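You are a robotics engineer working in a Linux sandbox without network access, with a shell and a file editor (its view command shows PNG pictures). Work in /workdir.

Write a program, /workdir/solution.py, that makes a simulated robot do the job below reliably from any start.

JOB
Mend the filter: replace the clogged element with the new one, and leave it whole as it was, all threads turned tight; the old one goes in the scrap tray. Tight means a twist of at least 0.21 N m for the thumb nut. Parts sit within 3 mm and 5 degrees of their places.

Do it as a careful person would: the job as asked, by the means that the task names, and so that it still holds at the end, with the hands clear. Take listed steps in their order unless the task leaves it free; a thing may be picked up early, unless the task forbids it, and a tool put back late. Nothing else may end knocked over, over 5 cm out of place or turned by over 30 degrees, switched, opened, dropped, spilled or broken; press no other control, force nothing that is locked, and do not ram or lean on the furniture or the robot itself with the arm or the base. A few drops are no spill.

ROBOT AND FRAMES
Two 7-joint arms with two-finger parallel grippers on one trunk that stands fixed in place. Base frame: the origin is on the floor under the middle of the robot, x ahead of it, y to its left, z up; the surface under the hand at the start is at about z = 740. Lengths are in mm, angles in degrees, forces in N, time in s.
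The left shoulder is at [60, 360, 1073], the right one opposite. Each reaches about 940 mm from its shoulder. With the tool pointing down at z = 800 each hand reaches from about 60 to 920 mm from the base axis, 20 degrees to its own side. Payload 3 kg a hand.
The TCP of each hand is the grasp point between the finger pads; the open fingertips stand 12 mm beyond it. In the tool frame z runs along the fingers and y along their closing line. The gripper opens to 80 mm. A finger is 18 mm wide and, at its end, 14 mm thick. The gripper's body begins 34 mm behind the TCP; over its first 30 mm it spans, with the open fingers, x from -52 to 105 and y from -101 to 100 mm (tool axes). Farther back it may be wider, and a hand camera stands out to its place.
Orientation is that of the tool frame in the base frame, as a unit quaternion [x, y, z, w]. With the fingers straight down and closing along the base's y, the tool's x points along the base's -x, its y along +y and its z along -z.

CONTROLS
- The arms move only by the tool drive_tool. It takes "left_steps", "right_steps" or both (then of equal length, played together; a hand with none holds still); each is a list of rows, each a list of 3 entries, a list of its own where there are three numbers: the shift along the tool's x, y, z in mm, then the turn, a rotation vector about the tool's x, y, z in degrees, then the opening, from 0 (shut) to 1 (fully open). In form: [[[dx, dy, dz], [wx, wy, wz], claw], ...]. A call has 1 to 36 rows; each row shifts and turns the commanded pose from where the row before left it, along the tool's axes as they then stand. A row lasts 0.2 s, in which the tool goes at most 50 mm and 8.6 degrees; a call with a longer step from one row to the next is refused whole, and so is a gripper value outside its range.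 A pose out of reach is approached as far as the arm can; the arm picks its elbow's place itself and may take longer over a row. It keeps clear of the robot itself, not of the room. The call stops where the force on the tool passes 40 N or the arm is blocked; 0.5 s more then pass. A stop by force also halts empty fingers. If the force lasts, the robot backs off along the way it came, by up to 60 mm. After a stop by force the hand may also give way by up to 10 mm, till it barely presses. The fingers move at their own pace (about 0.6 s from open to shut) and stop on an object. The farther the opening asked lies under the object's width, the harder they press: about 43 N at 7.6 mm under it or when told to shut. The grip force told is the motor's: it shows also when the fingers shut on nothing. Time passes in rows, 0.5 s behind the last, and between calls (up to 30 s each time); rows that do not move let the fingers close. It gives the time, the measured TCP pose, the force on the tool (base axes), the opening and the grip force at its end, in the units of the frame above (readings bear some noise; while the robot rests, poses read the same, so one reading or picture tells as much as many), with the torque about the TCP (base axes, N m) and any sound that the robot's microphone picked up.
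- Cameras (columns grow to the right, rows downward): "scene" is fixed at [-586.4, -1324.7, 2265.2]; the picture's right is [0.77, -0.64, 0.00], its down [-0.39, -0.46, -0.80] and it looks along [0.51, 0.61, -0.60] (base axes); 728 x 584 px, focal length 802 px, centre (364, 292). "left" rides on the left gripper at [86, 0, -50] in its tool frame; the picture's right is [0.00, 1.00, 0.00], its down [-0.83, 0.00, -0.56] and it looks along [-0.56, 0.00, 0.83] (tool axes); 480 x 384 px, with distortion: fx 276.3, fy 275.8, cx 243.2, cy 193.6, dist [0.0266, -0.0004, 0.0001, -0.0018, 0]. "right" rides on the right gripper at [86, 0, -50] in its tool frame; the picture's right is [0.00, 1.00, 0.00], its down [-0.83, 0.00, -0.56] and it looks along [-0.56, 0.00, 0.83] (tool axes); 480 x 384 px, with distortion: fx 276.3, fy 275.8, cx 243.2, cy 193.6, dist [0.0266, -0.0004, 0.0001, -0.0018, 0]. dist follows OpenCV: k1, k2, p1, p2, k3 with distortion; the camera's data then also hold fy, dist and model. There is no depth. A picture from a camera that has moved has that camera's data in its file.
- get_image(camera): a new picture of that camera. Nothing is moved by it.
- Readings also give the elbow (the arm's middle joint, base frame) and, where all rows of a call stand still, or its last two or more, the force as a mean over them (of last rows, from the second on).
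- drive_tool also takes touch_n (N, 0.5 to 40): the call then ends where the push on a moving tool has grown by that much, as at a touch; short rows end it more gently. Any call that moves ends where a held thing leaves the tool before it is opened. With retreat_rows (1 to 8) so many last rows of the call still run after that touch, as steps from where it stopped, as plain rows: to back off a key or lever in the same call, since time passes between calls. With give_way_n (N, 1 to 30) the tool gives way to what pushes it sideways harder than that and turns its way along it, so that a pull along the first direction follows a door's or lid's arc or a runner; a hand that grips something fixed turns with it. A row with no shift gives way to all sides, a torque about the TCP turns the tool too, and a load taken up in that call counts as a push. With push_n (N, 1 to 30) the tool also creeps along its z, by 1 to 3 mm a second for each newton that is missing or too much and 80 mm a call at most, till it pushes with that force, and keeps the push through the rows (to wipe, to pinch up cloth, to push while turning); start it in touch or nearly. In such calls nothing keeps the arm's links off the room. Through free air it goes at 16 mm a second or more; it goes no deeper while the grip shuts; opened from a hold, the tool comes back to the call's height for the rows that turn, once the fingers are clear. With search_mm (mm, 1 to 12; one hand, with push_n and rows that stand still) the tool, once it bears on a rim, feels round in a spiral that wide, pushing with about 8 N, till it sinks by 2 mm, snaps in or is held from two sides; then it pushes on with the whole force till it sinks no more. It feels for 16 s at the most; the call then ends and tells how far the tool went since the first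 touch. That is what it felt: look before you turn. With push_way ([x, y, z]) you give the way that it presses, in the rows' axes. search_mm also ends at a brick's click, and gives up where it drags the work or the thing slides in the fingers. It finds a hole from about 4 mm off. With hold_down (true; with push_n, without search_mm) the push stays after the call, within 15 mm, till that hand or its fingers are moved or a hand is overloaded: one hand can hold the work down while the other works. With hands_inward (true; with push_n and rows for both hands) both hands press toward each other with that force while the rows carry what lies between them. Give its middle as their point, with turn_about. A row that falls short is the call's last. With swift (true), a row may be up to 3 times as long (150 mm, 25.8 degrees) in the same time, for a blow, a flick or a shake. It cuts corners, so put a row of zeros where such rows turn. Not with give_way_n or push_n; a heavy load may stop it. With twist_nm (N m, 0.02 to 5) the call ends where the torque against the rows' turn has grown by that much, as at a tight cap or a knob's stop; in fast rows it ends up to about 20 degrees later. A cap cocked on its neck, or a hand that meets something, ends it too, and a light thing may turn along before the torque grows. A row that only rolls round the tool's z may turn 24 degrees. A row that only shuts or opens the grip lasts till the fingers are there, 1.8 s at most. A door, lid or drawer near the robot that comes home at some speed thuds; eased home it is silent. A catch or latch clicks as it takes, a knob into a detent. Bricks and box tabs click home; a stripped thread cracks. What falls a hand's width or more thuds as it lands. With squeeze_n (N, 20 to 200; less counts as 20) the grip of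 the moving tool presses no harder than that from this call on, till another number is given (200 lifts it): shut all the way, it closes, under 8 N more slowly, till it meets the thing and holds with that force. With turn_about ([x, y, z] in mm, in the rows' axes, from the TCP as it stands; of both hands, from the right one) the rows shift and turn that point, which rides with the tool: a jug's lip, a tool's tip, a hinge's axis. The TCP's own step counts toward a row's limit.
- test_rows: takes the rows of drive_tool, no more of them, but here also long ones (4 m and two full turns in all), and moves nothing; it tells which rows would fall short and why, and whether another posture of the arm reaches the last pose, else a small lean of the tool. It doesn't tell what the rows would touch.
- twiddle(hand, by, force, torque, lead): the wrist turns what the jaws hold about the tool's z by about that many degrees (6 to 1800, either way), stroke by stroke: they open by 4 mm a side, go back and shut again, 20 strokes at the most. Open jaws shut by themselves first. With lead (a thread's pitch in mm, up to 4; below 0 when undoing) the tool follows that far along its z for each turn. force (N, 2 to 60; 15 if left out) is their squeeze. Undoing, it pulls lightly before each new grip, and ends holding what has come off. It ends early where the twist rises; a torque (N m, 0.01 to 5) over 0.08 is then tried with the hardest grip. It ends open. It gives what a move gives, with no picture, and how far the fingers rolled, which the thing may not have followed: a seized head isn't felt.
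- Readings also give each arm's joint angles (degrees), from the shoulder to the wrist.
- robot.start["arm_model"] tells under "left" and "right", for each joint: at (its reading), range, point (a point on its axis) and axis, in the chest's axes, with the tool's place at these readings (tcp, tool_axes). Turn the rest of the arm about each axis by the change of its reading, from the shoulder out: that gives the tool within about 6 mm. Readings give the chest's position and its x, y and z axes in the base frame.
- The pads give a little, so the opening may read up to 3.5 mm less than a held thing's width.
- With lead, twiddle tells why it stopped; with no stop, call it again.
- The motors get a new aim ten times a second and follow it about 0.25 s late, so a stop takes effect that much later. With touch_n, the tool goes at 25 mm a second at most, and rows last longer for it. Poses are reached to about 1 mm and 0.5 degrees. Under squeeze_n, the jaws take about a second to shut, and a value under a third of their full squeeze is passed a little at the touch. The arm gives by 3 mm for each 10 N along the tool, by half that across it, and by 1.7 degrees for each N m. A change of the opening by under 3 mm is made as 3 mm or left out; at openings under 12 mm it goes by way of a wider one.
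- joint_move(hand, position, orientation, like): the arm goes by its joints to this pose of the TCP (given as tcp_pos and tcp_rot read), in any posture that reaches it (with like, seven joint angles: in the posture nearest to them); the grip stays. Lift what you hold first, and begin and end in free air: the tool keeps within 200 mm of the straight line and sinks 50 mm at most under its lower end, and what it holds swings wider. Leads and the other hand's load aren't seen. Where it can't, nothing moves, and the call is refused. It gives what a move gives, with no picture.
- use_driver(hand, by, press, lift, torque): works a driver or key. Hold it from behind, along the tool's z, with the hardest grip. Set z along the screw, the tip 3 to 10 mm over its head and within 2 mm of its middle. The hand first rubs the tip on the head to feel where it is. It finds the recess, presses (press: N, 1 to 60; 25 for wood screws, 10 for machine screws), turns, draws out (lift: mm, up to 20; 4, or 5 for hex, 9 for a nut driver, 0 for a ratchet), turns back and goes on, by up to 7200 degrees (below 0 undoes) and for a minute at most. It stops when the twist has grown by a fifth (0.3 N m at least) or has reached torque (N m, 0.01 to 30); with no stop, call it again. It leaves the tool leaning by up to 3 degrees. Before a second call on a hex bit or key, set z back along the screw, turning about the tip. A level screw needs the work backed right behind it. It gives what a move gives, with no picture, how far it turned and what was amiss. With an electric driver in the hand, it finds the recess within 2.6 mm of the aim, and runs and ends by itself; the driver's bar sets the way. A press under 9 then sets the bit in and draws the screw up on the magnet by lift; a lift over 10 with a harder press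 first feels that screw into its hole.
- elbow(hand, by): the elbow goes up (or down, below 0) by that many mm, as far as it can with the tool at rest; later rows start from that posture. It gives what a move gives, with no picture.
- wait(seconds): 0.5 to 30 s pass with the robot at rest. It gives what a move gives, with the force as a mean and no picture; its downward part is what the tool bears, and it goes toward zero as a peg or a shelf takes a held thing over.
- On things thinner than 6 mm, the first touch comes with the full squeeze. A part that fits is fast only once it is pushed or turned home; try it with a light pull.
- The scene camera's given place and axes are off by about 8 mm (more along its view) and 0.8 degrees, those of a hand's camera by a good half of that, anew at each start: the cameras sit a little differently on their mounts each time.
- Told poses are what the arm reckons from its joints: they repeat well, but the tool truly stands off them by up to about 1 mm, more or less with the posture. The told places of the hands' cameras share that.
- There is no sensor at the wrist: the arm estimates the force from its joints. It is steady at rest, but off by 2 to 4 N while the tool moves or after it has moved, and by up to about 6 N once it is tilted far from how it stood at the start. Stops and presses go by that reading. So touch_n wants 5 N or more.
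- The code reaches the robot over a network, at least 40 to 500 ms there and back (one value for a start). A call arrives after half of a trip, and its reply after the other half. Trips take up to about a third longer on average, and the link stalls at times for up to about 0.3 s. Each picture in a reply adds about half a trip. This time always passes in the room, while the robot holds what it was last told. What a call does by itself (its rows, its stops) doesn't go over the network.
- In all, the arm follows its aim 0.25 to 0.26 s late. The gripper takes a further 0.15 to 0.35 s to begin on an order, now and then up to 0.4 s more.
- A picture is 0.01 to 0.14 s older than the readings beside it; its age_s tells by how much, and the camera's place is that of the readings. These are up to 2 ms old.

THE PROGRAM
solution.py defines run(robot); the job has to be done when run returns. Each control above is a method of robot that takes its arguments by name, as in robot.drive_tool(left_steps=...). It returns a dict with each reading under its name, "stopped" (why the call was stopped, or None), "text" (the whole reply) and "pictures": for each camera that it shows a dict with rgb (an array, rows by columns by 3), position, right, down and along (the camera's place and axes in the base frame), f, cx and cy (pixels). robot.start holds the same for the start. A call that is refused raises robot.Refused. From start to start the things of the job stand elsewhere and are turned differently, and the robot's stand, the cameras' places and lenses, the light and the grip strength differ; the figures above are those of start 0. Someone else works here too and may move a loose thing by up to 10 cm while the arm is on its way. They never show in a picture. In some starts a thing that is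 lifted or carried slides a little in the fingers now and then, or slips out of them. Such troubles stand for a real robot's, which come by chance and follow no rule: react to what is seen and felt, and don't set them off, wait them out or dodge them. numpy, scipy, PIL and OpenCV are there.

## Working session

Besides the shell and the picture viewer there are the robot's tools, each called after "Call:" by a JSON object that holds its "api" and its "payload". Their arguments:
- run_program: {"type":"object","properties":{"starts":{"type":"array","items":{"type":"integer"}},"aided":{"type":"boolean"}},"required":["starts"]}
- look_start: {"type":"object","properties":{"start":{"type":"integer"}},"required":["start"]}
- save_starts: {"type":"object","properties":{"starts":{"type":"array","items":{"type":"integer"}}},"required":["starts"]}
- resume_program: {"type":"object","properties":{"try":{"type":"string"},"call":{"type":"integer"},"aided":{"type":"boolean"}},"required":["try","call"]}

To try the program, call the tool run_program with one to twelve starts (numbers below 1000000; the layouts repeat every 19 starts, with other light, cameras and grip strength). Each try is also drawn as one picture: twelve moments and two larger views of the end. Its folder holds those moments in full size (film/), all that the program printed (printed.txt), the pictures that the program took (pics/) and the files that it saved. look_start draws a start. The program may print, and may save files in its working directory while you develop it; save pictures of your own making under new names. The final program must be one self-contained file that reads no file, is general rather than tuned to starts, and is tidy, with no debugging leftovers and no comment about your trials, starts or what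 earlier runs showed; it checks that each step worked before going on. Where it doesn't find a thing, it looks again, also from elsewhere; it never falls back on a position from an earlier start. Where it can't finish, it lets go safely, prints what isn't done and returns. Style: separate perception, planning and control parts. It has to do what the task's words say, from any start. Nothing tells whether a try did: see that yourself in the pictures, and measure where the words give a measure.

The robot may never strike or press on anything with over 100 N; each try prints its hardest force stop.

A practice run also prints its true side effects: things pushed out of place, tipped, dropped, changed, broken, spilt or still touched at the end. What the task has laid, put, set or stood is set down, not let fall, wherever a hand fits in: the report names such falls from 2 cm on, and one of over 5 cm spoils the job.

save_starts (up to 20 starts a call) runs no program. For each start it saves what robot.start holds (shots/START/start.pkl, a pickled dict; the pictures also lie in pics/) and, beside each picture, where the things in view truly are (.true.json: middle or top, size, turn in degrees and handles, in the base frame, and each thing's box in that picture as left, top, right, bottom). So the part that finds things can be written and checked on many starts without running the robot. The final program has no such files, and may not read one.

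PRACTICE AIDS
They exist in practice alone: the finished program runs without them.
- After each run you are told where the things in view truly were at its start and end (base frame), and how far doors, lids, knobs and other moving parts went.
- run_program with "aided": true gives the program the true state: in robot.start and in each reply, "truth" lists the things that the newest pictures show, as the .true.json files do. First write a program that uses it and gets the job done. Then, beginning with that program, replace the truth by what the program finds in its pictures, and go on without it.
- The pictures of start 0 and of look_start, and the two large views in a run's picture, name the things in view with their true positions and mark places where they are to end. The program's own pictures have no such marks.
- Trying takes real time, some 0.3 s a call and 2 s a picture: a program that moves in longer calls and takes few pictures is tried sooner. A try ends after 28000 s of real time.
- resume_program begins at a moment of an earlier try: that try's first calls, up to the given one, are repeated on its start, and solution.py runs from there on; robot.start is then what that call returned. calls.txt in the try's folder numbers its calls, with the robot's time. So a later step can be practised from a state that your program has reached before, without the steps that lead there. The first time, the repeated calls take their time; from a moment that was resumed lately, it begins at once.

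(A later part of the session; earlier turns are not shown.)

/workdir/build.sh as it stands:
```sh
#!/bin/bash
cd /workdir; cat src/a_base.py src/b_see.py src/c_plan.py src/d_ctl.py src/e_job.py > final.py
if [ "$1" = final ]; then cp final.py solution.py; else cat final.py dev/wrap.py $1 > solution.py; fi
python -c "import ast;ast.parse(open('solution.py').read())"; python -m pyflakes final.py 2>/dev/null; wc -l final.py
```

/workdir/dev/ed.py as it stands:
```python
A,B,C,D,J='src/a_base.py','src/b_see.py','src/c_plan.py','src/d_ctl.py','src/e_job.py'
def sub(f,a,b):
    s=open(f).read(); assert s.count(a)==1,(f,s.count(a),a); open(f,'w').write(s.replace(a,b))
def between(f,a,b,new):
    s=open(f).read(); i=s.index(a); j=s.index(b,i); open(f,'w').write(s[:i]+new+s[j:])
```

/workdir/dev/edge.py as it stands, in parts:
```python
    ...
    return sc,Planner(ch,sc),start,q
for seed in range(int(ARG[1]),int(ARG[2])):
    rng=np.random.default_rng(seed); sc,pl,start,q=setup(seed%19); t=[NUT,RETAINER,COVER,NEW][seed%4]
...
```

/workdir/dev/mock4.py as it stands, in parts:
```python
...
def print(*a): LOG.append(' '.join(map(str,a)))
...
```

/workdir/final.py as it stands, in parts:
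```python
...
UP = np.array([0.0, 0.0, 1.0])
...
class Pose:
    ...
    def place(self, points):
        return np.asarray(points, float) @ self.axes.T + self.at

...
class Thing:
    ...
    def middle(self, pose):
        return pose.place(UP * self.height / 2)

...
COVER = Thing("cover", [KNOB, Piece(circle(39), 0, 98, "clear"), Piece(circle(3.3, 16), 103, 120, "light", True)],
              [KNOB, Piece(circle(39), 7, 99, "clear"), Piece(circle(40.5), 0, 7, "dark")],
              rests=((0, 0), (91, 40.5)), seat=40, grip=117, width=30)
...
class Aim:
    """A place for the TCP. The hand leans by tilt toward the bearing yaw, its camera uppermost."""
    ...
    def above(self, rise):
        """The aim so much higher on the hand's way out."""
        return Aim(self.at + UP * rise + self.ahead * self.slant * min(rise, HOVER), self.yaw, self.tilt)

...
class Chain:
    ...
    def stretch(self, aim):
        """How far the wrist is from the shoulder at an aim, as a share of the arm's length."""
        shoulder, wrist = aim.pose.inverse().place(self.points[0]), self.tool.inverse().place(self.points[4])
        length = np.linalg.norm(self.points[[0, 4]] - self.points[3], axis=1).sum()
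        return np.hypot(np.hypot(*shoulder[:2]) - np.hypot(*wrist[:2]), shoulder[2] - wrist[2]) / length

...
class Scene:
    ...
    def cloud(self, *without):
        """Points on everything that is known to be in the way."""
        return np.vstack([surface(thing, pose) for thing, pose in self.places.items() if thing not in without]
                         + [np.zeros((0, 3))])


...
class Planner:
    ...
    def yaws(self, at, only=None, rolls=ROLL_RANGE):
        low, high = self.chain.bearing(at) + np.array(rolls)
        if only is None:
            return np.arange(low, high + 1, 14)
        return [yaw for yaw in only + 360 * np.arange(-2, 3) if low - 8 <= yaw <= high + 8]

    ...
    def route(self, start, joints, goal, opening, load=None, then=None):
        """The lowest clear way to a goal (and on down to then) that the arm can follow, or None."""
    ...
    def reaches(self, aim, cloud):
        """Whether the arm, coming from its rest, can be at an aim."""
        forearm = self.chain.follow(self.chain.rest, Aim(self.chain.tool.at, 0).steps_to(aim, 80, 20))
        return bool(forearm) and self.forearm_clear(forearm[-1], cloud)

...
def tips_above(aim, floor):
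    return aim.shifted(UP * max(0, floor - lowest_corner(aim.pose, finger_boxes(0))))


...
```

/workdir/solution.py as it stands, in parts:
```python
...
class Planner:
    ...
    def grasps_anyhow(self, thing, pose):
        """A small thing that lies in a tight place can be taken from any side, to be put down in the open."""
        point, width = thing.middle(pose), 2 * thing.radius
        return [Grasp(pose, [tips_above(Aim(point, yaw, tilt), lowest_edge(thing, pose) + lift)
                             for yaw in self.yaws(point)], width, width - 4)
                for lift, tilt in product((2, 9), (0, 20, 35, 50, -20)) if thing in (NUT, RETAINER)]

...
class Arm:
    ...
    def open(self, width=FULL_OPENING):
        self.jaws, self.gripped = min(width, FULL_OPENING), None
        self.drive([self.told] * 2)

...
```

```bash
cd /workdir && grep -vE "look$" runs/029_start36/log.txt | cut -c1-175 | sed -n 1,110p
```

```text
  #1 t410.6 drive 1  [ 279.5 -539.9 1250.4] y-35 t-0 e [-0.5  0.1  0.4] F [ 0.1 -0.1 -0.7] o 80.0 j [-18, -50, -12, 134, -9, 96, 8]  right joints allow a turn about the tool's
BRING retainer on the filter
SEARCH retainer
  #2 t412.4 drive 3  [ 491.6  103.1 1022.3] y-3 t0 e [0.6 0.1 0.3] F [ 0.4  1.3 -0.1] o 32.9 j [30, -4, 0, 131, 0, 53, 28] 
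  #4 t416.3 drive 13  [ 573.   168.3 1022.3] y-101 t-0 e [0.4 0.4 0.3] F [1.7 1.3 1.7] o 32.9 j [25, 3, -4, 122, 0, 55, -81] 
INSPECT retainer
  #6 t420.9 drive 9  [649.  210.1 955.4] y-47 t0 e [-0.3  0.1  0.5] F [-0.2  2.3  0.9] o 32.9 j [25, 18, -12, 113, 5, 50, -36] 
  #8 t424.9 drive 13  [ 728.9  238.6 1025.5] y-131 t-0 e [ 0.1 -0.3  0.2] F [ 0.8  2.5 -0.1] o 32.9 j [11, 25, -1, 90, 0, 65, -122] 
  believe retainer True [170.8 223.2  22.7] lean 134 0.55  [(0.55, 134), (0.54, 134), (0.54, 134), (0.53, 127)]
  believe thumb nut True [-58.4 200.   -0. ] lean 0 0.67  [(0.67, 0), (0.53, 90), (0.53, 90), (0.48, 90)]
APPROACH retainer
  #10 t430.8 drive 6  [676.  250.3 838.3] y-89 t-20 e [-0.   0.3 -0.7] F [-1.2  2.9  0.9] o 75.0 j [5, 32, 2, 111, 31, 39, -107] 
  believe retainer True [170.8 222.   22.6] lean 135 0.41  [(0.41, 135)]
  #12 t432.3 drive 1  [675.9 223.4 814.3] y-89 t-20 e [-0.5 -0.4  0.4] F [-0.1  2.2 -0.2] o 75.0 j [6, 35, 4, 110, 31, 36, -106] 
  #13 t435.7 drive 13 {'touch_n': 10} [677.2 178.8 769.4] y-89 t-20 e [0.3 0.  0.5] F [0.4 0.9 0.6] o 75.0 j [10, 42, 4, 106, 33, 32, -105] 
  #14 t437.9 drive 2  [676.9 178.7 769.3] y-89 t-20 e [-0.1 -0.1  0.3] F [1.  1.  0.6] o 37.8 j [10, 42, 4, 106, 33, 32, -105] 
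  #15 t438.9 drive 1 {'touch_n': 20} [676.8 178.8 774.3] y-89 t-20 e [-0.2  0.   0.2] F [ 1.7  1.  -0.3] o 37.8 j [10, 42, 4, 106, 33, 32, -104] 
  #16 t441.1 drive 7  [675.8 249.9 839.1] y-89 t-20 e [-0.2 -0.1  0.1] F [ 2.1  1.1 -1.5] o 36.9 j [5, 32, 2, 111, 31, 39, -107] 
  #17 t442.2 drive 2  [675.7 249.4 874.1] y-89 t-20 e [-0.3 -0.6  0.1] F [ 1.3  2.  -0.6] o 36.9 j [5, 28, 2, 111, 29, 42, -105] 
PUT_ON_BENCH retainer
  #18 t446.1 drive 4  [650.1 388.7 804.9] y-84 t-6 e [-0.4 -0.6  0.4] F [ 0.4 -0.2  0.4] o 36.9 j [6, 32, -9, 117, 20, 32, -103] 
  inhand retainer d [-0.  0.  0.] tilt 120.2->120.2 0.09 
  #20 t449.3 drive 10 {'touch_n': 7.0} [650.4 389.  768.7] y-84 t-6 e [-0.1 -0.3 11.2] F [-1.4  1.   0.7] o 36.9 j [4, 37, -7, 116, 21, 29, -104] stopped in row 10 TOUCH
  #21 t450.9 drive 2  [650.4 389.  768.7] y-84 t-6 e [0. 0. 0.] F [-1.4  1.   0.6] o 50.8 j [4, 37, -7, 116, 21, 29, -104] 
  #22 t452.2 drive 3  [649.7 389.4 842.8] y-84 t-6 e [-0.7  0.4 -0.9] F [ 0.2  1.9 -0.4] o 50.8 j [6, 27, -10, 118, 17, 36, -101] 
SEARCH retainer
  #23 t456.1 drive 15  [ 589.7  356.9 1022.1] y28 t0 e [ 0.5 -0.9  0.1] F [1.1 1.3 1.2] o 50.8 j [26, 0, -26, 126, 0, 54, 29] 
  #25 t460.1 drive 13  [ 626.3  455.8 1022.1] y-70 t0 e [-0.4  0.6  0.1] F [-0.5  1.6  1. ] o 50.8 j [20, 8, -30, 117, 5, 56, -83] 
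INSPECT retainer
  #27 t463.3 drive 2  [626.5 422.7 954.1] y-70 t0 e [-0.4 -0.2  0. ] F [0.6 2.  0.9] o 50.8 j [20, 14, -27, 121, 8, 47, -82] 
  #29 t467.1 drive 13  [604.5 365.9 954.6] y28 t0 e [0.3 0.4 0.5] F [1.9 2.1 1.1] o 50.8 j [37, 10, -38, 127, 9, 46, 21] 
  believe retainer True [134.8 427.   21.2] lean 127 0.60  [(0.6, 127), (0.55, 128), (0.55, 128), (0.55, 128)]
  believe thumb nut False [(0.21, 90), (0.21, 90), (0.15, 0), (0.12, 90)] None
APPROACH retainer
  #31 t471.9 drive 4  [ 604.4  365.6 1112. ] y28 t0 e [ 0.1 -0.   0.4] F [-0.7  1.6  0.5] o 50.8 j [37, -3, -37, 115, -2, 67, 28] 
  #32 t474.0 joint 0 {'position': [604.304674937424, 365.6205541245566, 1111.7083470140342], 'orientation': [-0.23751214824076752, 0.9713845509169906, -4.358710520177043e-05, 
  #33 t477.1 drive 11  [644.7 379.7 841.3] y-54 t-25 e [ 0.7  0.5 -0. ] F [1.4 2.4 0. ] o 75.0 j [-6, 25, 3, 124, 52, 25, -104] 
  believe retainer True [134.6 427.7  21.3] lean 129 0.44  [(0.44, 129)]
  #35 t478.4 drive 1  [644.4 380.7 816.5] y-54 t-25 e [0.6 0.9 0.1] F [0.4 4.2 1.7] o 75.0 j [-5, 28, 3, 123, 56, 24, -107] 
  #36 t481.2 drive 10 {'touch_n': 10} [644.6 380.1 771. ] y-54 t-25 e [ 0.8  0.3 -0.4] F [1.6 2.3 1.6] o 75.0 j [-8, 35, 6, 120, 60, 20, -113] 
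  #37 t483.5 drive 2  [644.5 379.1 770.9] y-54 t-25 e [ 0.5 -0.7 -0.4] F [1.2 2.8 1.4] o 44.3 j [-7, 35, 6, 120, 59, 20, -112] 
  #38 t484.5 drive 1 {'touch_n': 20} [644.6 379.  776. ] y-54 t-25 e [ 0.5 -0.7 -0.2] F [0.9 3.  0.8] o 44.3 j [-7, 34, 5, 121, 59, 21, -112] 
  #39 t485.7 drive 2  [644.2 379.3 810.7] y-54 t-25 e [-0.1 -0.2 -0.4] F [1.1 3.6 1. ] o 44.3 j [-6, 29, 4, 123, 55, 23, -107] 
PUT_ON_BENCH retainer
  #40 t492.8 drive 26  [615.1 386.2 806.1] y-42 t49 e [ 0.1 -0.2 -0. ] F [-1.4  0.8  3.2] o 44.3 j [9, 47, -3, 90, -24, 86, -24] 
  inhand retainer d [ 0. -0.  0.] tilt 103.7->103.7 0.52 
  #42 t496.2 drive 10 {'touch_n': 7.0} [615.4 386.  768.6] y-42 t49 e [ 0.4 -0.4  9.5] F [-0.9  1.4  1.3] o 44.3 j [8, 52, -3, 88, -24, 84, -24] stopped in row 10 TOUCH
  #43 t497.5 drive 2  [614.8 386.6 768.9] y-42 t49 e [-0.6  0.6  0.3] F [-0.6  1.6  1. ] o 58.3 j [8, 52, -3, 88, -24, 84, -24] 
  #44 t498.9 drive 3  [615.1 386.5 843.9] y-42 t49 e [-0.1  0.4  0.2] F [-0.8  2.5  0.7] o 58.3 j [9, 43, -3, 91, -24, 88, -26] 
SEARCH retainer
  #45 t501.9 drive 11  [ 549.9  357.8 1021.9] y28 t-0 e [ 0.1  0.2 -0.1] F [1.4 1.7 0.9] o 58.3 j [3, -6, -3, 134, -1, 53, 29] 
  #47 t505.8 drive 13  [ 587.4  456.2 1022.1] y-70 t-0 e [0.4 1.2 0.1] F [ 0.8  2.1 -1.3] o 58.3 j [0, 1, -11, 125, 1, 54, -81] 
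INSPECT retainer
  #49 t509.3 drive 3  [606.8 422.  950.2] y-70 t-0 e [-0.1  0.3  0.5] F [-0.2  2.7  2.1] o 58.3 j [2, 10, -8, 126, 2, 45, -78] 
  #51 t513.1 drive 13  [584.1 364.9 949.3] y28 t-0 e [-0.   0.5 -0.4] F [0.  2.1 1.8] o 58.3 j [12, 6, -12, 131, 1, 43, 26] 
  believe retainer True [109.8 432.3  -0. ] lean 0 0.75  [(0.75, 0), (0.69, 1), (0.69, 1), (0.39, 35)]
  believe thumb nut False [(0.18, 90), (0.17, 90), (0.11, 0), (0.1, 90)] None
  believe cover False [(0.28, 91), (0.21, 91), (0.17, 91)] None
APPROACH retainer
  #53 t518.4 drive 3  [620.4 383.  843.7] y27 t0 e [0.3 0.1 0.1] F [-0.1  2.5  0.2] o 51.1 j [8, 23, -10, 125, 8, 33, 20] 
  believe retainer True [109.8 432.5   0. ] lean 0 0.79  [(0.79, 0)]
  #55 t519.8 drive 1  [620.4 382.5 819.3] y27 t0 e [ 0.2 -0.5  0.7] F [1.  2.6 3.2] o 51.1 j [8, 26, -9, 124, 9, 30, 19] 
  #56 t522.6 drive 10 {'touch_n': 10} [620.6 382.7 773.8] y27 t0 e [ 0.4 -0.3  0.2] F [-0.4  1.3  1.9] o 51.1 j [6, 33, -8, 123, 10, 25, 18] 
  #57 t524.2 drive 2  [620.6 382.8 773.5] y27 t0 e [ 0.3 -0.1 -0.2] F [-0.4  1.2  2.4] o 21.1 j [6, 33, -8, 123, 10, 25, 18] 
  #58 t525.1 drive 1 {'touch_n': 20} [620.7 383.2 779. ] y27 t0 e [0.3 0.3 0.4] F [-0.4  2.1  0.9] o 21.1 j [6, 32, -8, 123, 10, 26, 18] 
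  #59 t526.3 drive 2  [619.9 382.6 813.5] y27 t0 e [-0.6 -0.4 -0.2] F [0.8 1.3 0.8] o 21.1 j [7, 27, -9, 124, 9, 29, 19] 
PUT_ON_ROD retainer
  #60 t528.7 drive 15  [593.9 279.6 890.2] y26 t-0 e [ 83.4 329.  -83.6] F [ 0.8  2.7 -0.1] o 0.0 j [17, 15, -8, 129, 4, 36, 32] stopped in row 6 the held thing left the tool 
PRINT retainer: it slipped out of the fingers
  #61 t530.2 drive 2  [594.  279.8 890.1] y26 t0 e [ 0.1  0.2 -0.1] F [ 0.6  2.1 -0.6] o 32.9 j [17, 15, -8, 129, 4, 36, 32] 
  #62 t532.0 drive 5  [593.2 279.9 951.1] y26 t0 e [-0.7  0.2 -0.5] F [-0.4  2.4  0.4] o 32.9 j [17, 8, -9, 128, 2, 44, 34] 
SEARCH retainer
  #63 t535.1 drive 11  [ 552.7  335.4 1021.6] y-54 t0 e [-0.1  0.3 -0.4] F [0.2 2.5 2. ] o 32.9 j [13, -6, -10, 133, -2, 53, -50] 
  #65 t538.5 drive 11  [ 644.3  326.1 1022.3] y-138 t-0 e [-0.5 -0.   0.3] F [-2.   0.7  1. ] o 32.9 j [11, 9, -8, 114, 1, 57, -135] 
INSPECT retainer
  #67 t543.0 drive 8  [594.5 366.5 950.4] y-76 t-0 e [-0.2  0.1  0.2] F [1.1 3.2 1.7] o 32.9 j [12, 7, -13, 129, 2, 44, -78] 
  #69 t546.5 drive 11  [564.1 321.5 950.2] y8 t0 e [0.4 0.2 0. ] F [0.3 2.9 0.1] o 32.9 j [18, 3, -14, 135, 1, 42, 11] 
  believe retainer True [ 93.9 376.1   0. ] lean 0 0.74  [(0.74, 0), (0.69, 1), (0.69, 1), (0.69, 1)]
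  believe thumb nut False [(0.21, 90), (0.2, 90), (0.16, 90), (0.11, 0)] None
APPROACH retainer
  #71 t553.5 drive 15  [604.6 326.7 843.2] y-105 t0 e [ 0.3  0.1 -0.4] F [0.9 1.1 1.4] o 51.1 j [6, 21, -3, 128, 2, 31, -102] 
  believe retainer True [ 93.8 376.5   0. ] lean 0 0.79  [(0.79, 0)]
  #73 t554.9 drive 1  [604.  326.9 819.2] y-105 t0 e [-0.2 -0.1  0.6] F [-0.9  0.1  0.6] o 51.1 j [6, 24, -2, 128, 2, 28, -102] 
  #74 t557.7 drive 10 {'touch_n': 10} [604.6 326.9 773.7] y-105 t0 e [ 0.4 -0.1  0.1] F [0.3 0.  2.1] o 51.1 j [5, 31, -2, 126, 2, 23, -102] 
  #75 t559.3 drive 2  [604.6 326.8 773.9] y-105 t0 e [ 0.3 -0.1  0.3] F [0.2 0.  2. ] o 20.1 j [5, 31, -2, 126, 2, 23, -102] 
  #76 t560.2 drive 1 {'touch_n': 20} [604.7 327.5 778.4] y-105 t0 e [ 0.3  0.6 -0.3] F [0.7 1.1 0.4] o 20.1 j [7, 30, -3, 127, 4, 24, -104] 
  #77 t561.4 drive 2  [603.5 326.8 813.1] y-105 t0 e [-1.  -0.3 -0.5] F [ 0.3  0.5 -2.3] o 20.1 j [7, 25, -3, 128, 3, 27, -103] 
PUT_ON_ROD retainer
  #78 t565.2 drive 14  [509.6 -50.8 974.5] y-101 t0 e [-0.8 -1.3  0.8] F [-1.6  3.1 -0.1] o 20.1 j [31, 17, 12, 112, -5, 52, -56] 
  inhand retainer d [0. 0. 0.] tilt 0.1->0.1 0.70 
  #80 t566.7 drive 1  [510.3 -49.1 964.5] y-101 t0 e [-0.1  0.4  0.8] F [-0.6  2.7  0.1] o 20.1 j [31, 17, 12, 112, -5, 51, -56] 
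  #81 t570.9 drive 16 {'touch_n': 7.0} [510.6 -49.6 890.6] y-101 t0 e [ 0.2 -0.2  5.9] F [-0.6  0.   1.5] o 20.1 j [34, 24, 9, 114, -6, 42, -55] stopped in row 16 TOUCH
  #82 t572.4 drive 2  [510.6 -49.6 890.6] y-101 t0 e [ 0. -0.  0.] F [-0.4 -0.1  1.1] o 34.1 j [34, 24, 9, 114, -6, 42, -55] 
  #83 t573.8 drive 3  [510.8 -50.2 959.9] y-101 t0 e [ 0.2 -0.6 -0.7] F [0.3 1.1 1.2] o 34.1 j [33, 18, 10, 112, -4, 51, -56] 
  believe retainer True [  0.3   0.  117.8] lean 0 0.62  [(0.62, 0), (0.62, 0)]
BRING cover on the filter
APPROACH cover
  #85 t576.6 drive 8  [511.2 250.  939. ] y-101 t-0 e [0.2 0.  0.4] F [-0.3  1.3  0.2] o 60.1 j [15, -2, -1, 143, 0, 39, -87] 
  believe cover True [  1.3 300.5   0. ] lean 0 0.63  [(0.63, 0)]
  #87 t578.0 drive 1  [511.7 251.7 913.7] y-101 t0 e [-0.   0.7  0.1] F [-0.1  2.9  2.4] o 60.1 j [14, 1, -1, 144, 0, 35, -87] 
  #88 t580.8 drive 10 {'touch_n': 10} [512.2 250.8 868.6] y-101 t0 e [ 0.5 -0.2 -0. ] F [-1.4  1.7  0.9] o 60.1 j [14, 8, -1, 144, 0, 28, -87] 
  #89 t582.4 drive 2  [511.5 251.  868.8] y-101 t0 e [-0.3  0.1  0.2] F [-1.   2.3  0.9] o 29.4 j [14, 7, -1, 144, 0, 28, -87] 
  #90 t583.3 drive 1 {'touch_n': 20} [511.6 251.3 873.5] y-101 t0 e [-0.1  0.4 -0.2] F [-1.4  1.9 -2.3] o 29.4 j [14, 7, -1, 144, 0, 29, -87] 
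  #91 t584.5 drive 2  [512.3 251.2 909. ] y-101 t-0 e [0.6 0.2 0.4] F [-0.9  1.9 -1.4] o 29.4 j [14, 2, -1, 144, 0, 34, -87] 
PUT_ON_ROD cover
  #92 t588.0 drive 13  [ 511.1  -49.5 1069.2] y-101 t0 e [0.7 0.1 0.6] F [0.2 0.7 0.1] o 29.4 j [28, 11, 15, 105, -3, 65, -57] 
  inhand cover d [0. 0. 0.] tilt 0.0->0.0 0.68 
  #94 t589.5 drive 1  [ 511.2  -49.3 1058.2] y-101 t0 e [ 0.8  0.3 -0.4] F [-1.4  1.9  0.7] o 29.4 j [28, 12, 15, 106, -4, 63, -57] 
  #95 t596.8 drive 32 {'touch_n': 7.0} [510.9 -49.9 909.1] y-101 t0 e [ 0.3 -0.4  6.5] F [0.9 2.5 1.9] o 29.4 j [31, 23, 12, 114, -6, 44, -55] stopped in row 32 TOUCH
  #96 t598.1 drive 2  [510.9 -49.9 909.1] y-101 t0 e [0. 0. 0.] F [1.1 2.2 2.2] o 43.4 j [31, 23, 12, 114, -6, 44, -55] 
```

```bash
cd /workdir && sed 's/^for seed in range(int(ARG\[1\]),int(ARG\[2\])):/for seed in map(int,ARG[1:]):/; /t0=time.time(); f=pl.approach/,$d' dev/edge.py > dev/edge2.py && cat >> dev/edge2.py <<'E'
    sc.places[t]=p; cloud=sc.cloud(t) if lean==0 else sc.cloud(); best=[]
    point=p.place(UP*t.grip) if lean==0 else t.middle(p)
    for tilt in range(-35,76,5):
        for yaw in pl.yaws(point):
            for short in (0,5,8):
                a=Aim(point,yaw,tilt); a=tips_above(a,753 if t is not COVER else 752); s=np.sign(tilt); a=Aim(a.at+a.ahead*s*short,yaw,tilt,s)
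                room=pl.room(a,t.width+12,cloud)
                if room>-3 and pl.chain.stretch(a)<0.985 and pl.reaches(a,cloud): best.append((short,tilt,round(yaw),round(room),bool(pl.route(start,q,a.above(70),t.width+12,then=a))))
    print(seed,t.name,lean,sorted(best)[:14])
E
OMP_NUM_THREADS=1 python dev/edge2.py final.py 20 24 36 52 60 68
```

```text
20 thumb nut 0 [(8, -25, -94, -2, True)]
24 thumb nut 90 [(5, -25, -119, 0, False), (5, -25, -105, -3, True), (8, -25, -119, 2, True), (8, -25, -105, 0, True), (8, -25, -77, -1, True), (8, -20, -133, 0, False)]
36 thumb nut 0 []
52 thumb nut 90 [(5, -25, -80, -1, True), (8, -25, -80, -1, True), (8, -25, -66, -2, True)]
60 thumb nut 0 [(0, 45, 65, 18, False), (0, 45, 79, 20, True), (0, 45, 93, 11, True), (5, 45, 65, 21, False), (5, 45, 79, 21, True), (5, 45, 93, 16, True), (8, 45, 65, 22, False), (8, 45, 79, 23, True), (8, 45, 93, 19, True)]
68 thumb nut 90 []
```

```bash
cd /workdir && python - <<'E'
exec(open('dev/ed.py').read())
sub(C,"product((2, 9), (0, 20, 35, 50, -20))","product((2, 9), (0, 20, 35, 50, -20, -25))")
E
./build.sh final; python dev/unused.py; awk 'length>120' solution.py; diff solution_027.py solution.py; md5sum solution.py
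```

```text
1671 final.py
def run
undefined set()
453a454
> HOVER = 70.0
463a465
>     slant: float = 0.0      # how far its way out goes toward that bearing for each mm that it rises
468a471,474
>     @property
>     def ahead(self):
>         return turn("z", self.yaw)[:, 0]
> 
470c476,480
<         return Aim(self.at + by, self.yaw, self.tilt)
---
>         return Aim(self.at + by, self.yaw, self.tilt, self.slant)
> 
>     def above(self, rise):
>         """The aim so much higher on the hand's way out."""
>         return Aim(self.at + UP * rise + self.ahead * self.slant * min(rise, HOVER), self.yaw, self.tilt)
664a675,680
>     def from_the_side(self, short):
>         """The same grasp for a hand that comes in slanting from where it leans, and stops so far short."""
>         side = np.sign(self.aims[0].tilt)
>         aims = [Aim(aim.at + aim.ahead * side * short, aim.yaw, aim.tilt, side) for aim in self.aims]
>         return Grasp(self.pose, aims, self.width, self.slack)
> 
691c707
<         """The least clearance of the hand on its way straight down to an aim."""
---
>         """The least clearance of the hand on its way down to an aim."""
694,695c710
<         tool = aim.pose
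<         room = clearance(tool, opening, cloud)
---
>         room = clearance(aim.pose, opening, cloud)
697c712
<         return min([room] + [clearance(tool.shifted(UP * rise), opening, cloud) for rise in rises])
---
>         return min([room] + [clearance(aim.above(rise).pose, opening, cloud) for rise in rises])
767,768c782,790
<         if pose.lean > 6 and not on_rod:
<             return self.grasps_across(thing, pose) + self.grasps_anyhow(thing, pose)
---
>         if on_rod:
>             return self.grasps_upright(thing, pose)[:1]
>         toppled = pose.lean > 6
>         grasps = (self.grasps_across(thing, pose) + self.grasps_anyhow(thing, pose) if toppled
>                   else self.grasps_upright(thing, pose))
>         return grasps + [grasp.from_the_side(short) for short in ((0, 5) if toppled else (0,))
>                          for grasp in grasps if grasp.aims[0].tilt]
> 
>     def grasps_upright(self, thing, pose):
771c793
<                 for tilt in (thing.tilts[:1] if on_rod else thing.tilts)]
---
>                 for tilt in thing.tilts]
794c816
<                 for lift, tilt in product((2, 9), (0, 20, 35, 50, -20)) if thing in (NUT, RETAINER)]
---
>                 for lift, tilt in product((2, 9), (0, 20, 35, 50, -20, -25)) if thing in (NUT, RETAINER)]
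806c828
<         hover = max(70, scene.bench + ROD_TIP + 30 - pose.at[2] - thing.grip) if on_rod else 70
---
>         hover = max(HOVER, scene.bench + ROD_TIP + 30 - pose.at[2] - thing.grip) if on_rod else HOVER
812c834
<                         way = self.route(start, joints, aim.shifted(UP * hover), opening, then=aim)
---
>                         way = self.route(start, joints, aim.above(hover), opening, then=aim)
845c867
<                         way = self.route(start, joints, aim.shifted(UP * 70), 0, then=aim)
---
>                         way = self.route(start, joints, aim.above(HOVER), 0, then=aim)
918c940
<         grasps = (self.grasps_across if pose.lean > 6 else self.grasps)(thing, pose)
---
>         grasps = (self.grasps_across if pose.lean > 6 else self.grasps_upright)(thing, pose)
1158a1181
>         self.way_out = []       # how the hand has to leave a place that it has reached on a slant
1424a1448
>                 self.withdraw()
1431a1456,1459
>     def withdraw(self):
>         way, self.way_out = self.way_out, []
>         self.arm.travel(way, 15)
> 
1444a1473
>         self.way_out = way[-1:] if aim.slant else []
1465c1494
<         arm.rise(70)
---
>         arm.rise(HOVER)
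1474c1503
<         self.arm.travel([aim.shifted(UP * 45)])
---
>         self.arm.travel([aim.above(45)])
1491a1521
>         self.withdraw()
10f1f5ee31cb90e326e8e96b582260a4  solution.py
```

Call:
{"api": "run_program", "payload": {"starts": [44,45,46,47,48,49,50,51,52,53,54,55]}}

```text
start 44: the program ran to its end; ended at 585 s after 159 calls; force stops 0; side effects: none; picture: runs/030_start44/film.png
truly, at the start (base frame, mm): new element middle [650.0, 144.0, 785.0], turned -121.0 degrees; element retainer middle [610.0, 0.0, 877.0], turned -90.0 degrees; filter cover middle [610.0, 0.0, 850.0], turned -90.0 degrees; thumb nut middle [610.0, 0.0, 918.0], turned -90.0 degrees; clogged element middle [610.0, 0.0, 832.0], turned -90.0 degrees; scrap tray top [600.0, -160.0, 754.0], turned -90.0 degrees; scrap tray middle [600.0, -160.0, 767.0], turned -90.0 degrees
truly, at the end (base frame, mm): new element middle [611.0, 0.0, 832.0], turned -120.0 degrees; element retainer middle [610.0, 0.0, 877.0], turned -104.0 degrees; filter cover middle [611.0, 0.0, 850.0], turned -90.0 degrees; thumb nut middle [610.0, 0.0, 918.0], turned -152.0 degrees; clogged element middle [604.0, -166.0, 789.0], turned -129.0 degrees; scrap tray top [600.0, -160.0, 754.0], turned -90.0 degrees; scrap tray middle [600.0, -160.0, 767.0], turned -90.0 degrees; leaflet middle [956.0, 37.0, 883.0], turned -86.0 degrees
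The filter is mended, and the clogged element is in the scrap tray.

start 45: the program ran to its end; ended at 677 s after 176 calls; force stops 0; side effects: none; picture: runs/030_start45/film.png
truly, at the start (base frame, mm): new element middle [403.0, 114.0, 785.0], turned -8.0 degrees; element retainer middle [410.0, 0.0, 877.0], turned -90.0 degrees; filter cover middle [410.0, 0.0, 850.0], turned -90.0 degrees; thumb nut middle [410.0, 0.0, 918.0], turned -90.0 degrees; clogged element middle [410.0, 0.0, 832.0], turned -90.0 degrees; scrap tray top [400.0, -160.0, 754.0], turned -90.0 degrees; scrap tray middle [400.0, -160.0, 767.0], turned -90.0 degrees; leaflet middle [705.0, 19.0, 883.0], turned -83.0 degrees
truly, at the end (base frame, mm): new element middle [411.0, -1.0, 832.0], turned -4.0 degrees; element retainer middle [410.0, 0.0, 877.0], turned 136.0 degrees; filter cover middle [411.0, 0.0, 850.0], turned -103.0 degrees; thumb nut middle [410.0, 0.0, 918.0], turned -110.0 degrees; clogged element middle [401.0, -163.0, 789.0], turned -87.0 degrees; scrap tray top [400.0, -160.0, 754.0], turned -90.0 degrees; scrap tray middle [400.0, -160.0, 767.0], turned -90.0 degrees; leaflet middle [705.0, 19.0, 883.0], turned -83.0 degrees
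retainer: it isn't where it should be
The filter is mended, and the clogged element is in the scrap tray.

start 46: the program ran to its end; ended at 731 s after 236 calls; force stops 0; side effects: none; picture: runs/030_start46/film.png
truly, at the start (base frame, mm): new element middle [740.0, 142.0, 785.0], turned 110.0 degrees; element retainer middle [710.0, 0.0, 877.0], turned -90.0 degrees; filter cover middle [710.0, 0.0, 850.0], turned -90.0 degrees; thumb nut middle [710.0, 0.0, 918.0], turned -90.0 degrees; clogged element middle [710.0, 0.0, 832.0], turned -90.0 degrees; scrap tray top [700.0, -160.0, 754.0], turned -90.0 degrees; scrap tray middle [700.0, -160.0, 767.0], turned -90.0 degrees
truly, at the end (base frame, mm): new element middle [710.0, -1.0, 832.0], turned 112.0 degrees; element retainer middle [710.0, 0.0, 877.0], turned -165.0 degrees; filter cover middle [710.0, 0.0, 850.0], turned -89.0 degrees; thumb nut middle [710.0, 0.0, 918.0], turned 13.0 degrees; clogged element middle [704.0, -159.0, 789.0], turned -141.0 degrees; scrap tray top [700.0, -160.0, 754.0], turned -90.0 degrees; scrap tray middle [700.0, -160.0, 767.0], turned -90.0 degrees; leaflet middle [1000.0, 102.0, 883.0], turned -79.0 degrees
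thumb nut: it slipped out of the fingers
thumb nut: it slides over the thread, so it is upside down
The filter is mended, and the clogged element is in the scrap tray.

start 47: the program ran to its end; ended at 698 s after 194 calls; force stops 0; side effects: none; picture: runs/030_start47/film.png
truly, at the start (base frame, mm): new element middle [439.0, 105.0, 785.0], turned 144.0 degrees; element retainer middle [460.0, -50.0, 877.0], turned -90.0 degrees; filter cover middle [460.0, -50.0, 850.0], turned -90.0 degrees; thumb nut middle [460.0, -50.0, 918.0], turned -90.0 degrees; clogged element middle [460.0, -50.0, 832.0], turned -90.0 degrees; scrap tray top [450.0, -210.0, 754.0], turned -90.0 degrees; leaflet middle [687.0, 76.0, 883.0], turned -85.0 degrees
truly, at the end (base frame, mm): new element middle [459.0, -50.0, 832.0], turned 148.0 degrees; element retainer middle [459.0, -50.0, 877.0], turned -92.0 degrees; filter cover middle [459.0, -50.0, 850.0], turned -91.0 degrees; thumb nut middle [460.0, -50.0, 918.0], turned -5.0 degrees; clogged element middle [450.0, -211.0, 789.0], turned -86.0 degrees; scrap tray top [450.0, -210.0, 754.0], turned -90.0 degrees; leaflet middle [687.0, 76.0, 883.0], turned -85.0 degrees; scrap tray middle [450.0, -210.0, 767.0], turned -90.0 degrees
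new element: it slipped out of the fingers
The filter is mended, and the clogged element is in the scrap tray.

start 48: the program ran to its end; ended at 628 s after 171 calls; force stops 0; side effects: none; picture: runs/030_start48/film.png
truly, at the start (base frame, mm): new element middle [345.0, 157.0, 785.0], turned -159.0 degrees; element retainer middle [460.0, 0.0, 877.0], turned -90.0 degrees; filter cover middle [460.0, 0.0, 850.0], turned -90.0 degrees; thumb nut middle [460.0, 0.0, 918.0], turned -90.0 degrees; clogged element middle [460.0, 0.0, 832.0], turned -90.0 degrees; scrap tray middle [450.0, -160.0, 767.0], turned -90.0 degrees; leaflet middle [763.0, 39.0, 883.0], turned -97.0 degrees
truly, at the end (base frame, mm): new element middle [459.0, 0.0, 832.0], turned -156.0 degrees; element retainer middle [461.0, 0.0, 877.0], turned -84.0 degrees; filter cover middle [460.0, -1.0, 850.0], turned -89.0 degrees; thumb nut middle [460.0, 0.0, 918.0], turned -59.0 degrees; clogged element middle [450.0, -161.0, 789.0], turned -102.0 degrees; scrap tray top [450.0, -160.0, 754.0], turned -90.0 degrees; scrap tray middle [450.0, -160.0, 767.0], turned -90.0 degrees; leaflet middle [763.0, 39.0, 883.0], turned -97.0 degrees
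new element: it isn't where it should be
The filter is mended, and the clogged element is in the scrap tray.

start 49: the program ran to its end; ended at 634 s after 176 calls; force stops 0; side effects: none; picture: runs/030_start49/film.png
truly, at the start (base frame, mm): new element middle [400.0, 169.0, 785.0], turned 89.0 degrees; element retainer middle [410.0, 50.0, 877.0], turned -90.0 degrees; filter cover middle [410.0, 50.0, 850.0], turned -90.0 degrees; thumb nut middle [410.0, 50.0, 918.0], turned -90.0 degrees; clogged element middle [410.0, 50.0, 832.0], turned -90.0 degrees; scrap tray top [400.0, -110.0, 754.0], turned -90.0 degrees; scrap tray middle [400.0, -110.0, 767.0], turned -90.0 degrees; leaflet middle [670.0, 103.0, 883.0], turned -106.0 degrees
truly, at the end (base frame, mm): new element middle [410.0, 49.0, 832.0], turned 90.0 degrees; element retainer middle [410.0, 50.0, 877.0], turned -41.0 degrees; filter cover middle [411.0, 50.0, 850.0], turned -87.0 degrees; thumb nut middle [410.0, 50.0, 918.0], turned -119.0 degrees; clogged element middle [403.0, -109.0, 789.0], turned -103.0 degrees; scrap tray top [400.0, -110.0, 754.0], turned -90.0 degrees; scrap tray middle [400.0, -110.0, 767.0], turned -90.0 degrees; leaflet middle [670.0, 103.0, 883.0], turned -106.0 degrees
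cover: it slipped out of the fingers
The filter is mended, and the clogged element is in the scrap tray.

start 50: the program ran to its end; ended at 737 s after 233 calls; force stops 0; side effects: none; picture: runs/030_start50/film.png
truly, at the start (base frame, mm): new element middle [785.0, 174.0, 785.0], turned 121.0 degrees; element retainer middle [760.0, 50.0, 877.0], turned -90.0 degrees; filter cover middle [760.0, 50.0, 850.0], turned -90.0 degrees; thumb nut middle [760.0, 50.0, 918.0], turned -90.0 degrees; clogged element middle [760.0, 50.0, 832.0], turned -90.0 degrees; scrap tray top [750.0, -110.0, 754.0], turned -90.0 degrees
truly, at the end (base frame, mm): new element middle [760.0, 51.0, 832.0], turned 122.0 degrees; element retainer middle [760.0, 50.0, 877.0], turned -87.0 degrees; filter cover middle [759.0, 50.0, 850.0], turned 150.0 degrees; thumb nut middle [760.0, 50.0, 918.0], turned -134.0 degrees; clogged element middle [752.0, -111.0, 789.0], turned -143.0 degrees; scrap tray top [750.0, -110.0, 754.0], turned -90.0 degrees; scrap tray middle [750.0, -110.0, 767.0], turned -90.0 degrees; leaflet middle [1048.0, 62.0, 883.0], turned -106.0 degrees
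new element: the jaws closed to 0 mm, not 53
cover: it slipped out of the fingers
cover: it slipped out of the fingers
cover: it isn't where it should be
The filter is mended, and the clogged element is in the scrap tray.

start 51: the program ran to its end; ended at 708 s after 184 calls; force stops 0; side effects: none; picture: runs/030_start51/film.png
truly, at the start (base frame, mm): new element middle [683.0, 144.0, 785.0], turned -4.0 degrees; element retainer middle [760.0, 50.0, 877.0], turned -90.0 degrees; filter cover middle [760.0, 50.0, 850.0], turned -90.0 degrees; thumb nut middle [760.0, 50.0, 918.0], turned -90.0 degrees; clogged element middle [760.0, 50.0, 832.0], turned -90.0 degrees; scrap tray top [750.0, -110.0, 754.0], turned -90.0 degrees
truly, at the end (base frame, mm): new element middle [761.0, 51.0, 832.0], turned 5.0 degrees; element retainer middle [760.0, 50.0, 877.0], turned -29.0 degrees; filter cover middle [759.0, 50.0, 850.0], turned -89.0 degrees; thumb nut middle [760.0, 50.0, 918.0], turned -43.0 degrees; clogged element middle [751.0, -111.0, 789.0], turned 21.0 degrees; scrap tray top [750.0, -110.0, 754.0], turned -90.0 degrees; leaflet middle [965.0, 133.0, 883.0], turned -99.0 degrees; scrap tray middle [750.0, -110.0, 767.0], turned -90.0 degrees
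The filter is mended, and the clogged element is in the scrap tray.

start 52: the program ran to its end; ended at 630 s after 162 calls; force stops 0; side effects: none; picture: runs/030_start52/film.png
truly, at the start (base frame, mm): new element middle [401.0, 97.0, 785.0], turned 51.0 degrees; element retainer middle [410.0, 0.0, 877.0], turned -90.0 degrees; filter cover middle [410.0, 0.0, 850.0], turned -90.0 degrees; thumb nut middle [410.0, 0.0, 918.0], turned -90.0 degrees; clogged element middle [410.0, 0.0, 832.0], turned -90.0 degrees; scrap tray top [400.0, -160.0, 754.0], turned -90.0 degrees; leaflet middle [680.0, 70.0, 883.0], turned -81.0 degrees
truly, at the end (base frame, mm): new element middle [409.0, 0.0, 832.0], turned 44.0 degrees; element retainer middle [410.0, 0.0, 877.0], turned -148.0 degrees; filter cover middle [410.0, 0.0, 850.0], turned -104.0 degrees; thumb nut middle [410.0, 0.0, 918.0], turned -73.0 degrees; clogged element middle [402.0, -163.0, 789.0], turned -59.0 degrees; scrap tray top [400.0, -160.0, 754.0], turned -90.0 degrees; scrap tray middle [400.0, -160.0, 767.0], turned -90.0 degrees; leaflet middle [680.0, 70.0, 883.0], turned -81.0 degrees
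The filter is mended, and the clogged element is in the scrap tray.

start 53: the program ran to its end; ended at 624 s after 180 calls; force stops 0; side effects: none; picture: runs/030_start53/film.png
truly, at the start (base frame, mm): new element middle [383.0, 134.0, 785.0], turned -13.0 degrees; element retainer middle [410.0, -50.0, 877.0], turned -90.0 degrees; filter cover middle [410.0, -50.0, 850.0], turned -90.0 degrees; thumb nut middle [410.0, -50.0, 918.0], turned -90.0 degrees; clogged element middle [410.0, -50.0, 832.0], turned -90.0 degrees; scrap tray top [400.0, -210.0, 754.0], turned -90.0 degrees; leaflet middle [709.0, -5.0, 883.0], turned -78.0 degrees
truly, at the end (base frame, mm): new element middle [410.0, -49.0, 832.0], turned -14.0 degrees; element retainer middle [410.0, -51.0, 877.0], turned -142.0 degrees; filter cover middle [410.0, -50.0, 850.0], turned -97.0 degrees; thumb nut middle [410.0, -50.0, 918.0], turned -111.0 degrees; clogged element middle [400.0, -212.0, 789.0], turned -100.0 degrees; scrap tray top [400.0, -210.0, 754.0], turned -90.0 degrees; scrap tray middle [400.0, -210.0, 767.0], turned -90.0 degrees; leaflet middle [709.0, -5.0, 883.0], turned -78.0 degrees
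cover: it slipped out of the fingers
The filter is mended, and the clogged element is in the scrap tray.

start 54: the program ran to its end; ended at 669 s after 174 calls; force stops 0; side effects: none; picture: runs/030_start54/film.png
truly, at the start (base frame, mm): new element middle [289.0, 106.0, 785.0], turned 14.0 degrees; element retainer middle [410.0, 0.0, 877.0], turned -90.0 degrees; filter cover middle [410.0, 0.0, 850.0], turned -90.0 degrees; thumb nut middle [410.0, 0.0, 918.0], turned -90.0 degrees; clogged element middle [410.0, 0.0, 832.0], turned -90.0 degrees; scrap tray top [400.0, -160.0, 754.0], turned -90.0 degrees; leaflet middle [651.0, 93.0, 883.0], turned -90.0 degrees
truly, at the end (base frame, mm): new element middle [410.0, 0.0, 832.0], turned 16.0 degrees; element retainer middle [411.0, 0.0, 877.0], turned -165.0 degrees; filter cover middle [410.0, 0.0, 850.0], turned -91.0 degrees; thumb nut middle [410.0, 0.0, 918.0], turned -59.0 degrees; clogged element middle [401.0, -162.0, 789.0], turned -60.0 degrees; scrap tray top [400.0, -160.0, 754.0], turned -90.0 degrees; leaflet middle [651.0, 93.0, 883.0], turned -90.0 degrees; scrap tray middle [400.0, -160.0, 767.0], turned -90.0 degrees
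retainer: the jaws closed to 0 mm, not 21
The filter is mended, and the clogged element is in the scrap tray.

start 55: the program ran to its end; ended at 801 s after 255 calls; force stops 0; side effects: none; picture: runs/030_start55/film.png
truly, at the start (base frame, mm): new element middle [493.0, 60.0, 785.0], turned -98.0 degrees; element retainer middle [510.0, -50.0, 877.0], turned -90.0 degrees; filter cover middle [510.0, -50.0, 850.0], turned -90.0 degrees; thumb nut middle [510.0, -50.0, 918.0], turned -90.0 degrees; clogged element middle [510.0, -50.0, 832.0], turned -90.0 degrees; scrap tray top [500.0, -210.0, 754.0], turned -90.0 degrees; scrap tray middle [500.0, -210.0, 767.0], turned -90.0 degrees; black plug middle [448.0, -605.0, 747.0], turned -90.0 degrees
truly, at the end (base frame, mm): new element middle [511.0, -50.0, 832.0], turned -92.0 degrees; element retainer middle [511.0, -49.0, 877.0], turned 158.0 degrees; filter cover middle [510.0, -50.0, 850.0], turned -90.0 degrees; thumb nut middle [510.0, -50.0, 918.0], turned 92.0 degrees; clogged element middle [502.0, -210.0, 789.0], turned -145.0 degrees; scrap tray top [500.0, -210.0, 754.0], turned -90.0 degrees; leaflet middle [713.0, -42.0, 883.0], turned -82.0 degrees; scrap tray middle [500.0, -210.0, 767.0], turned -90.0 degrees
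thumb nut: it slipped out of the fingers
thumb nut: it slides over the thread, so it is upside down
The filter is mended, and the clogged element is in the scrap tray.
```

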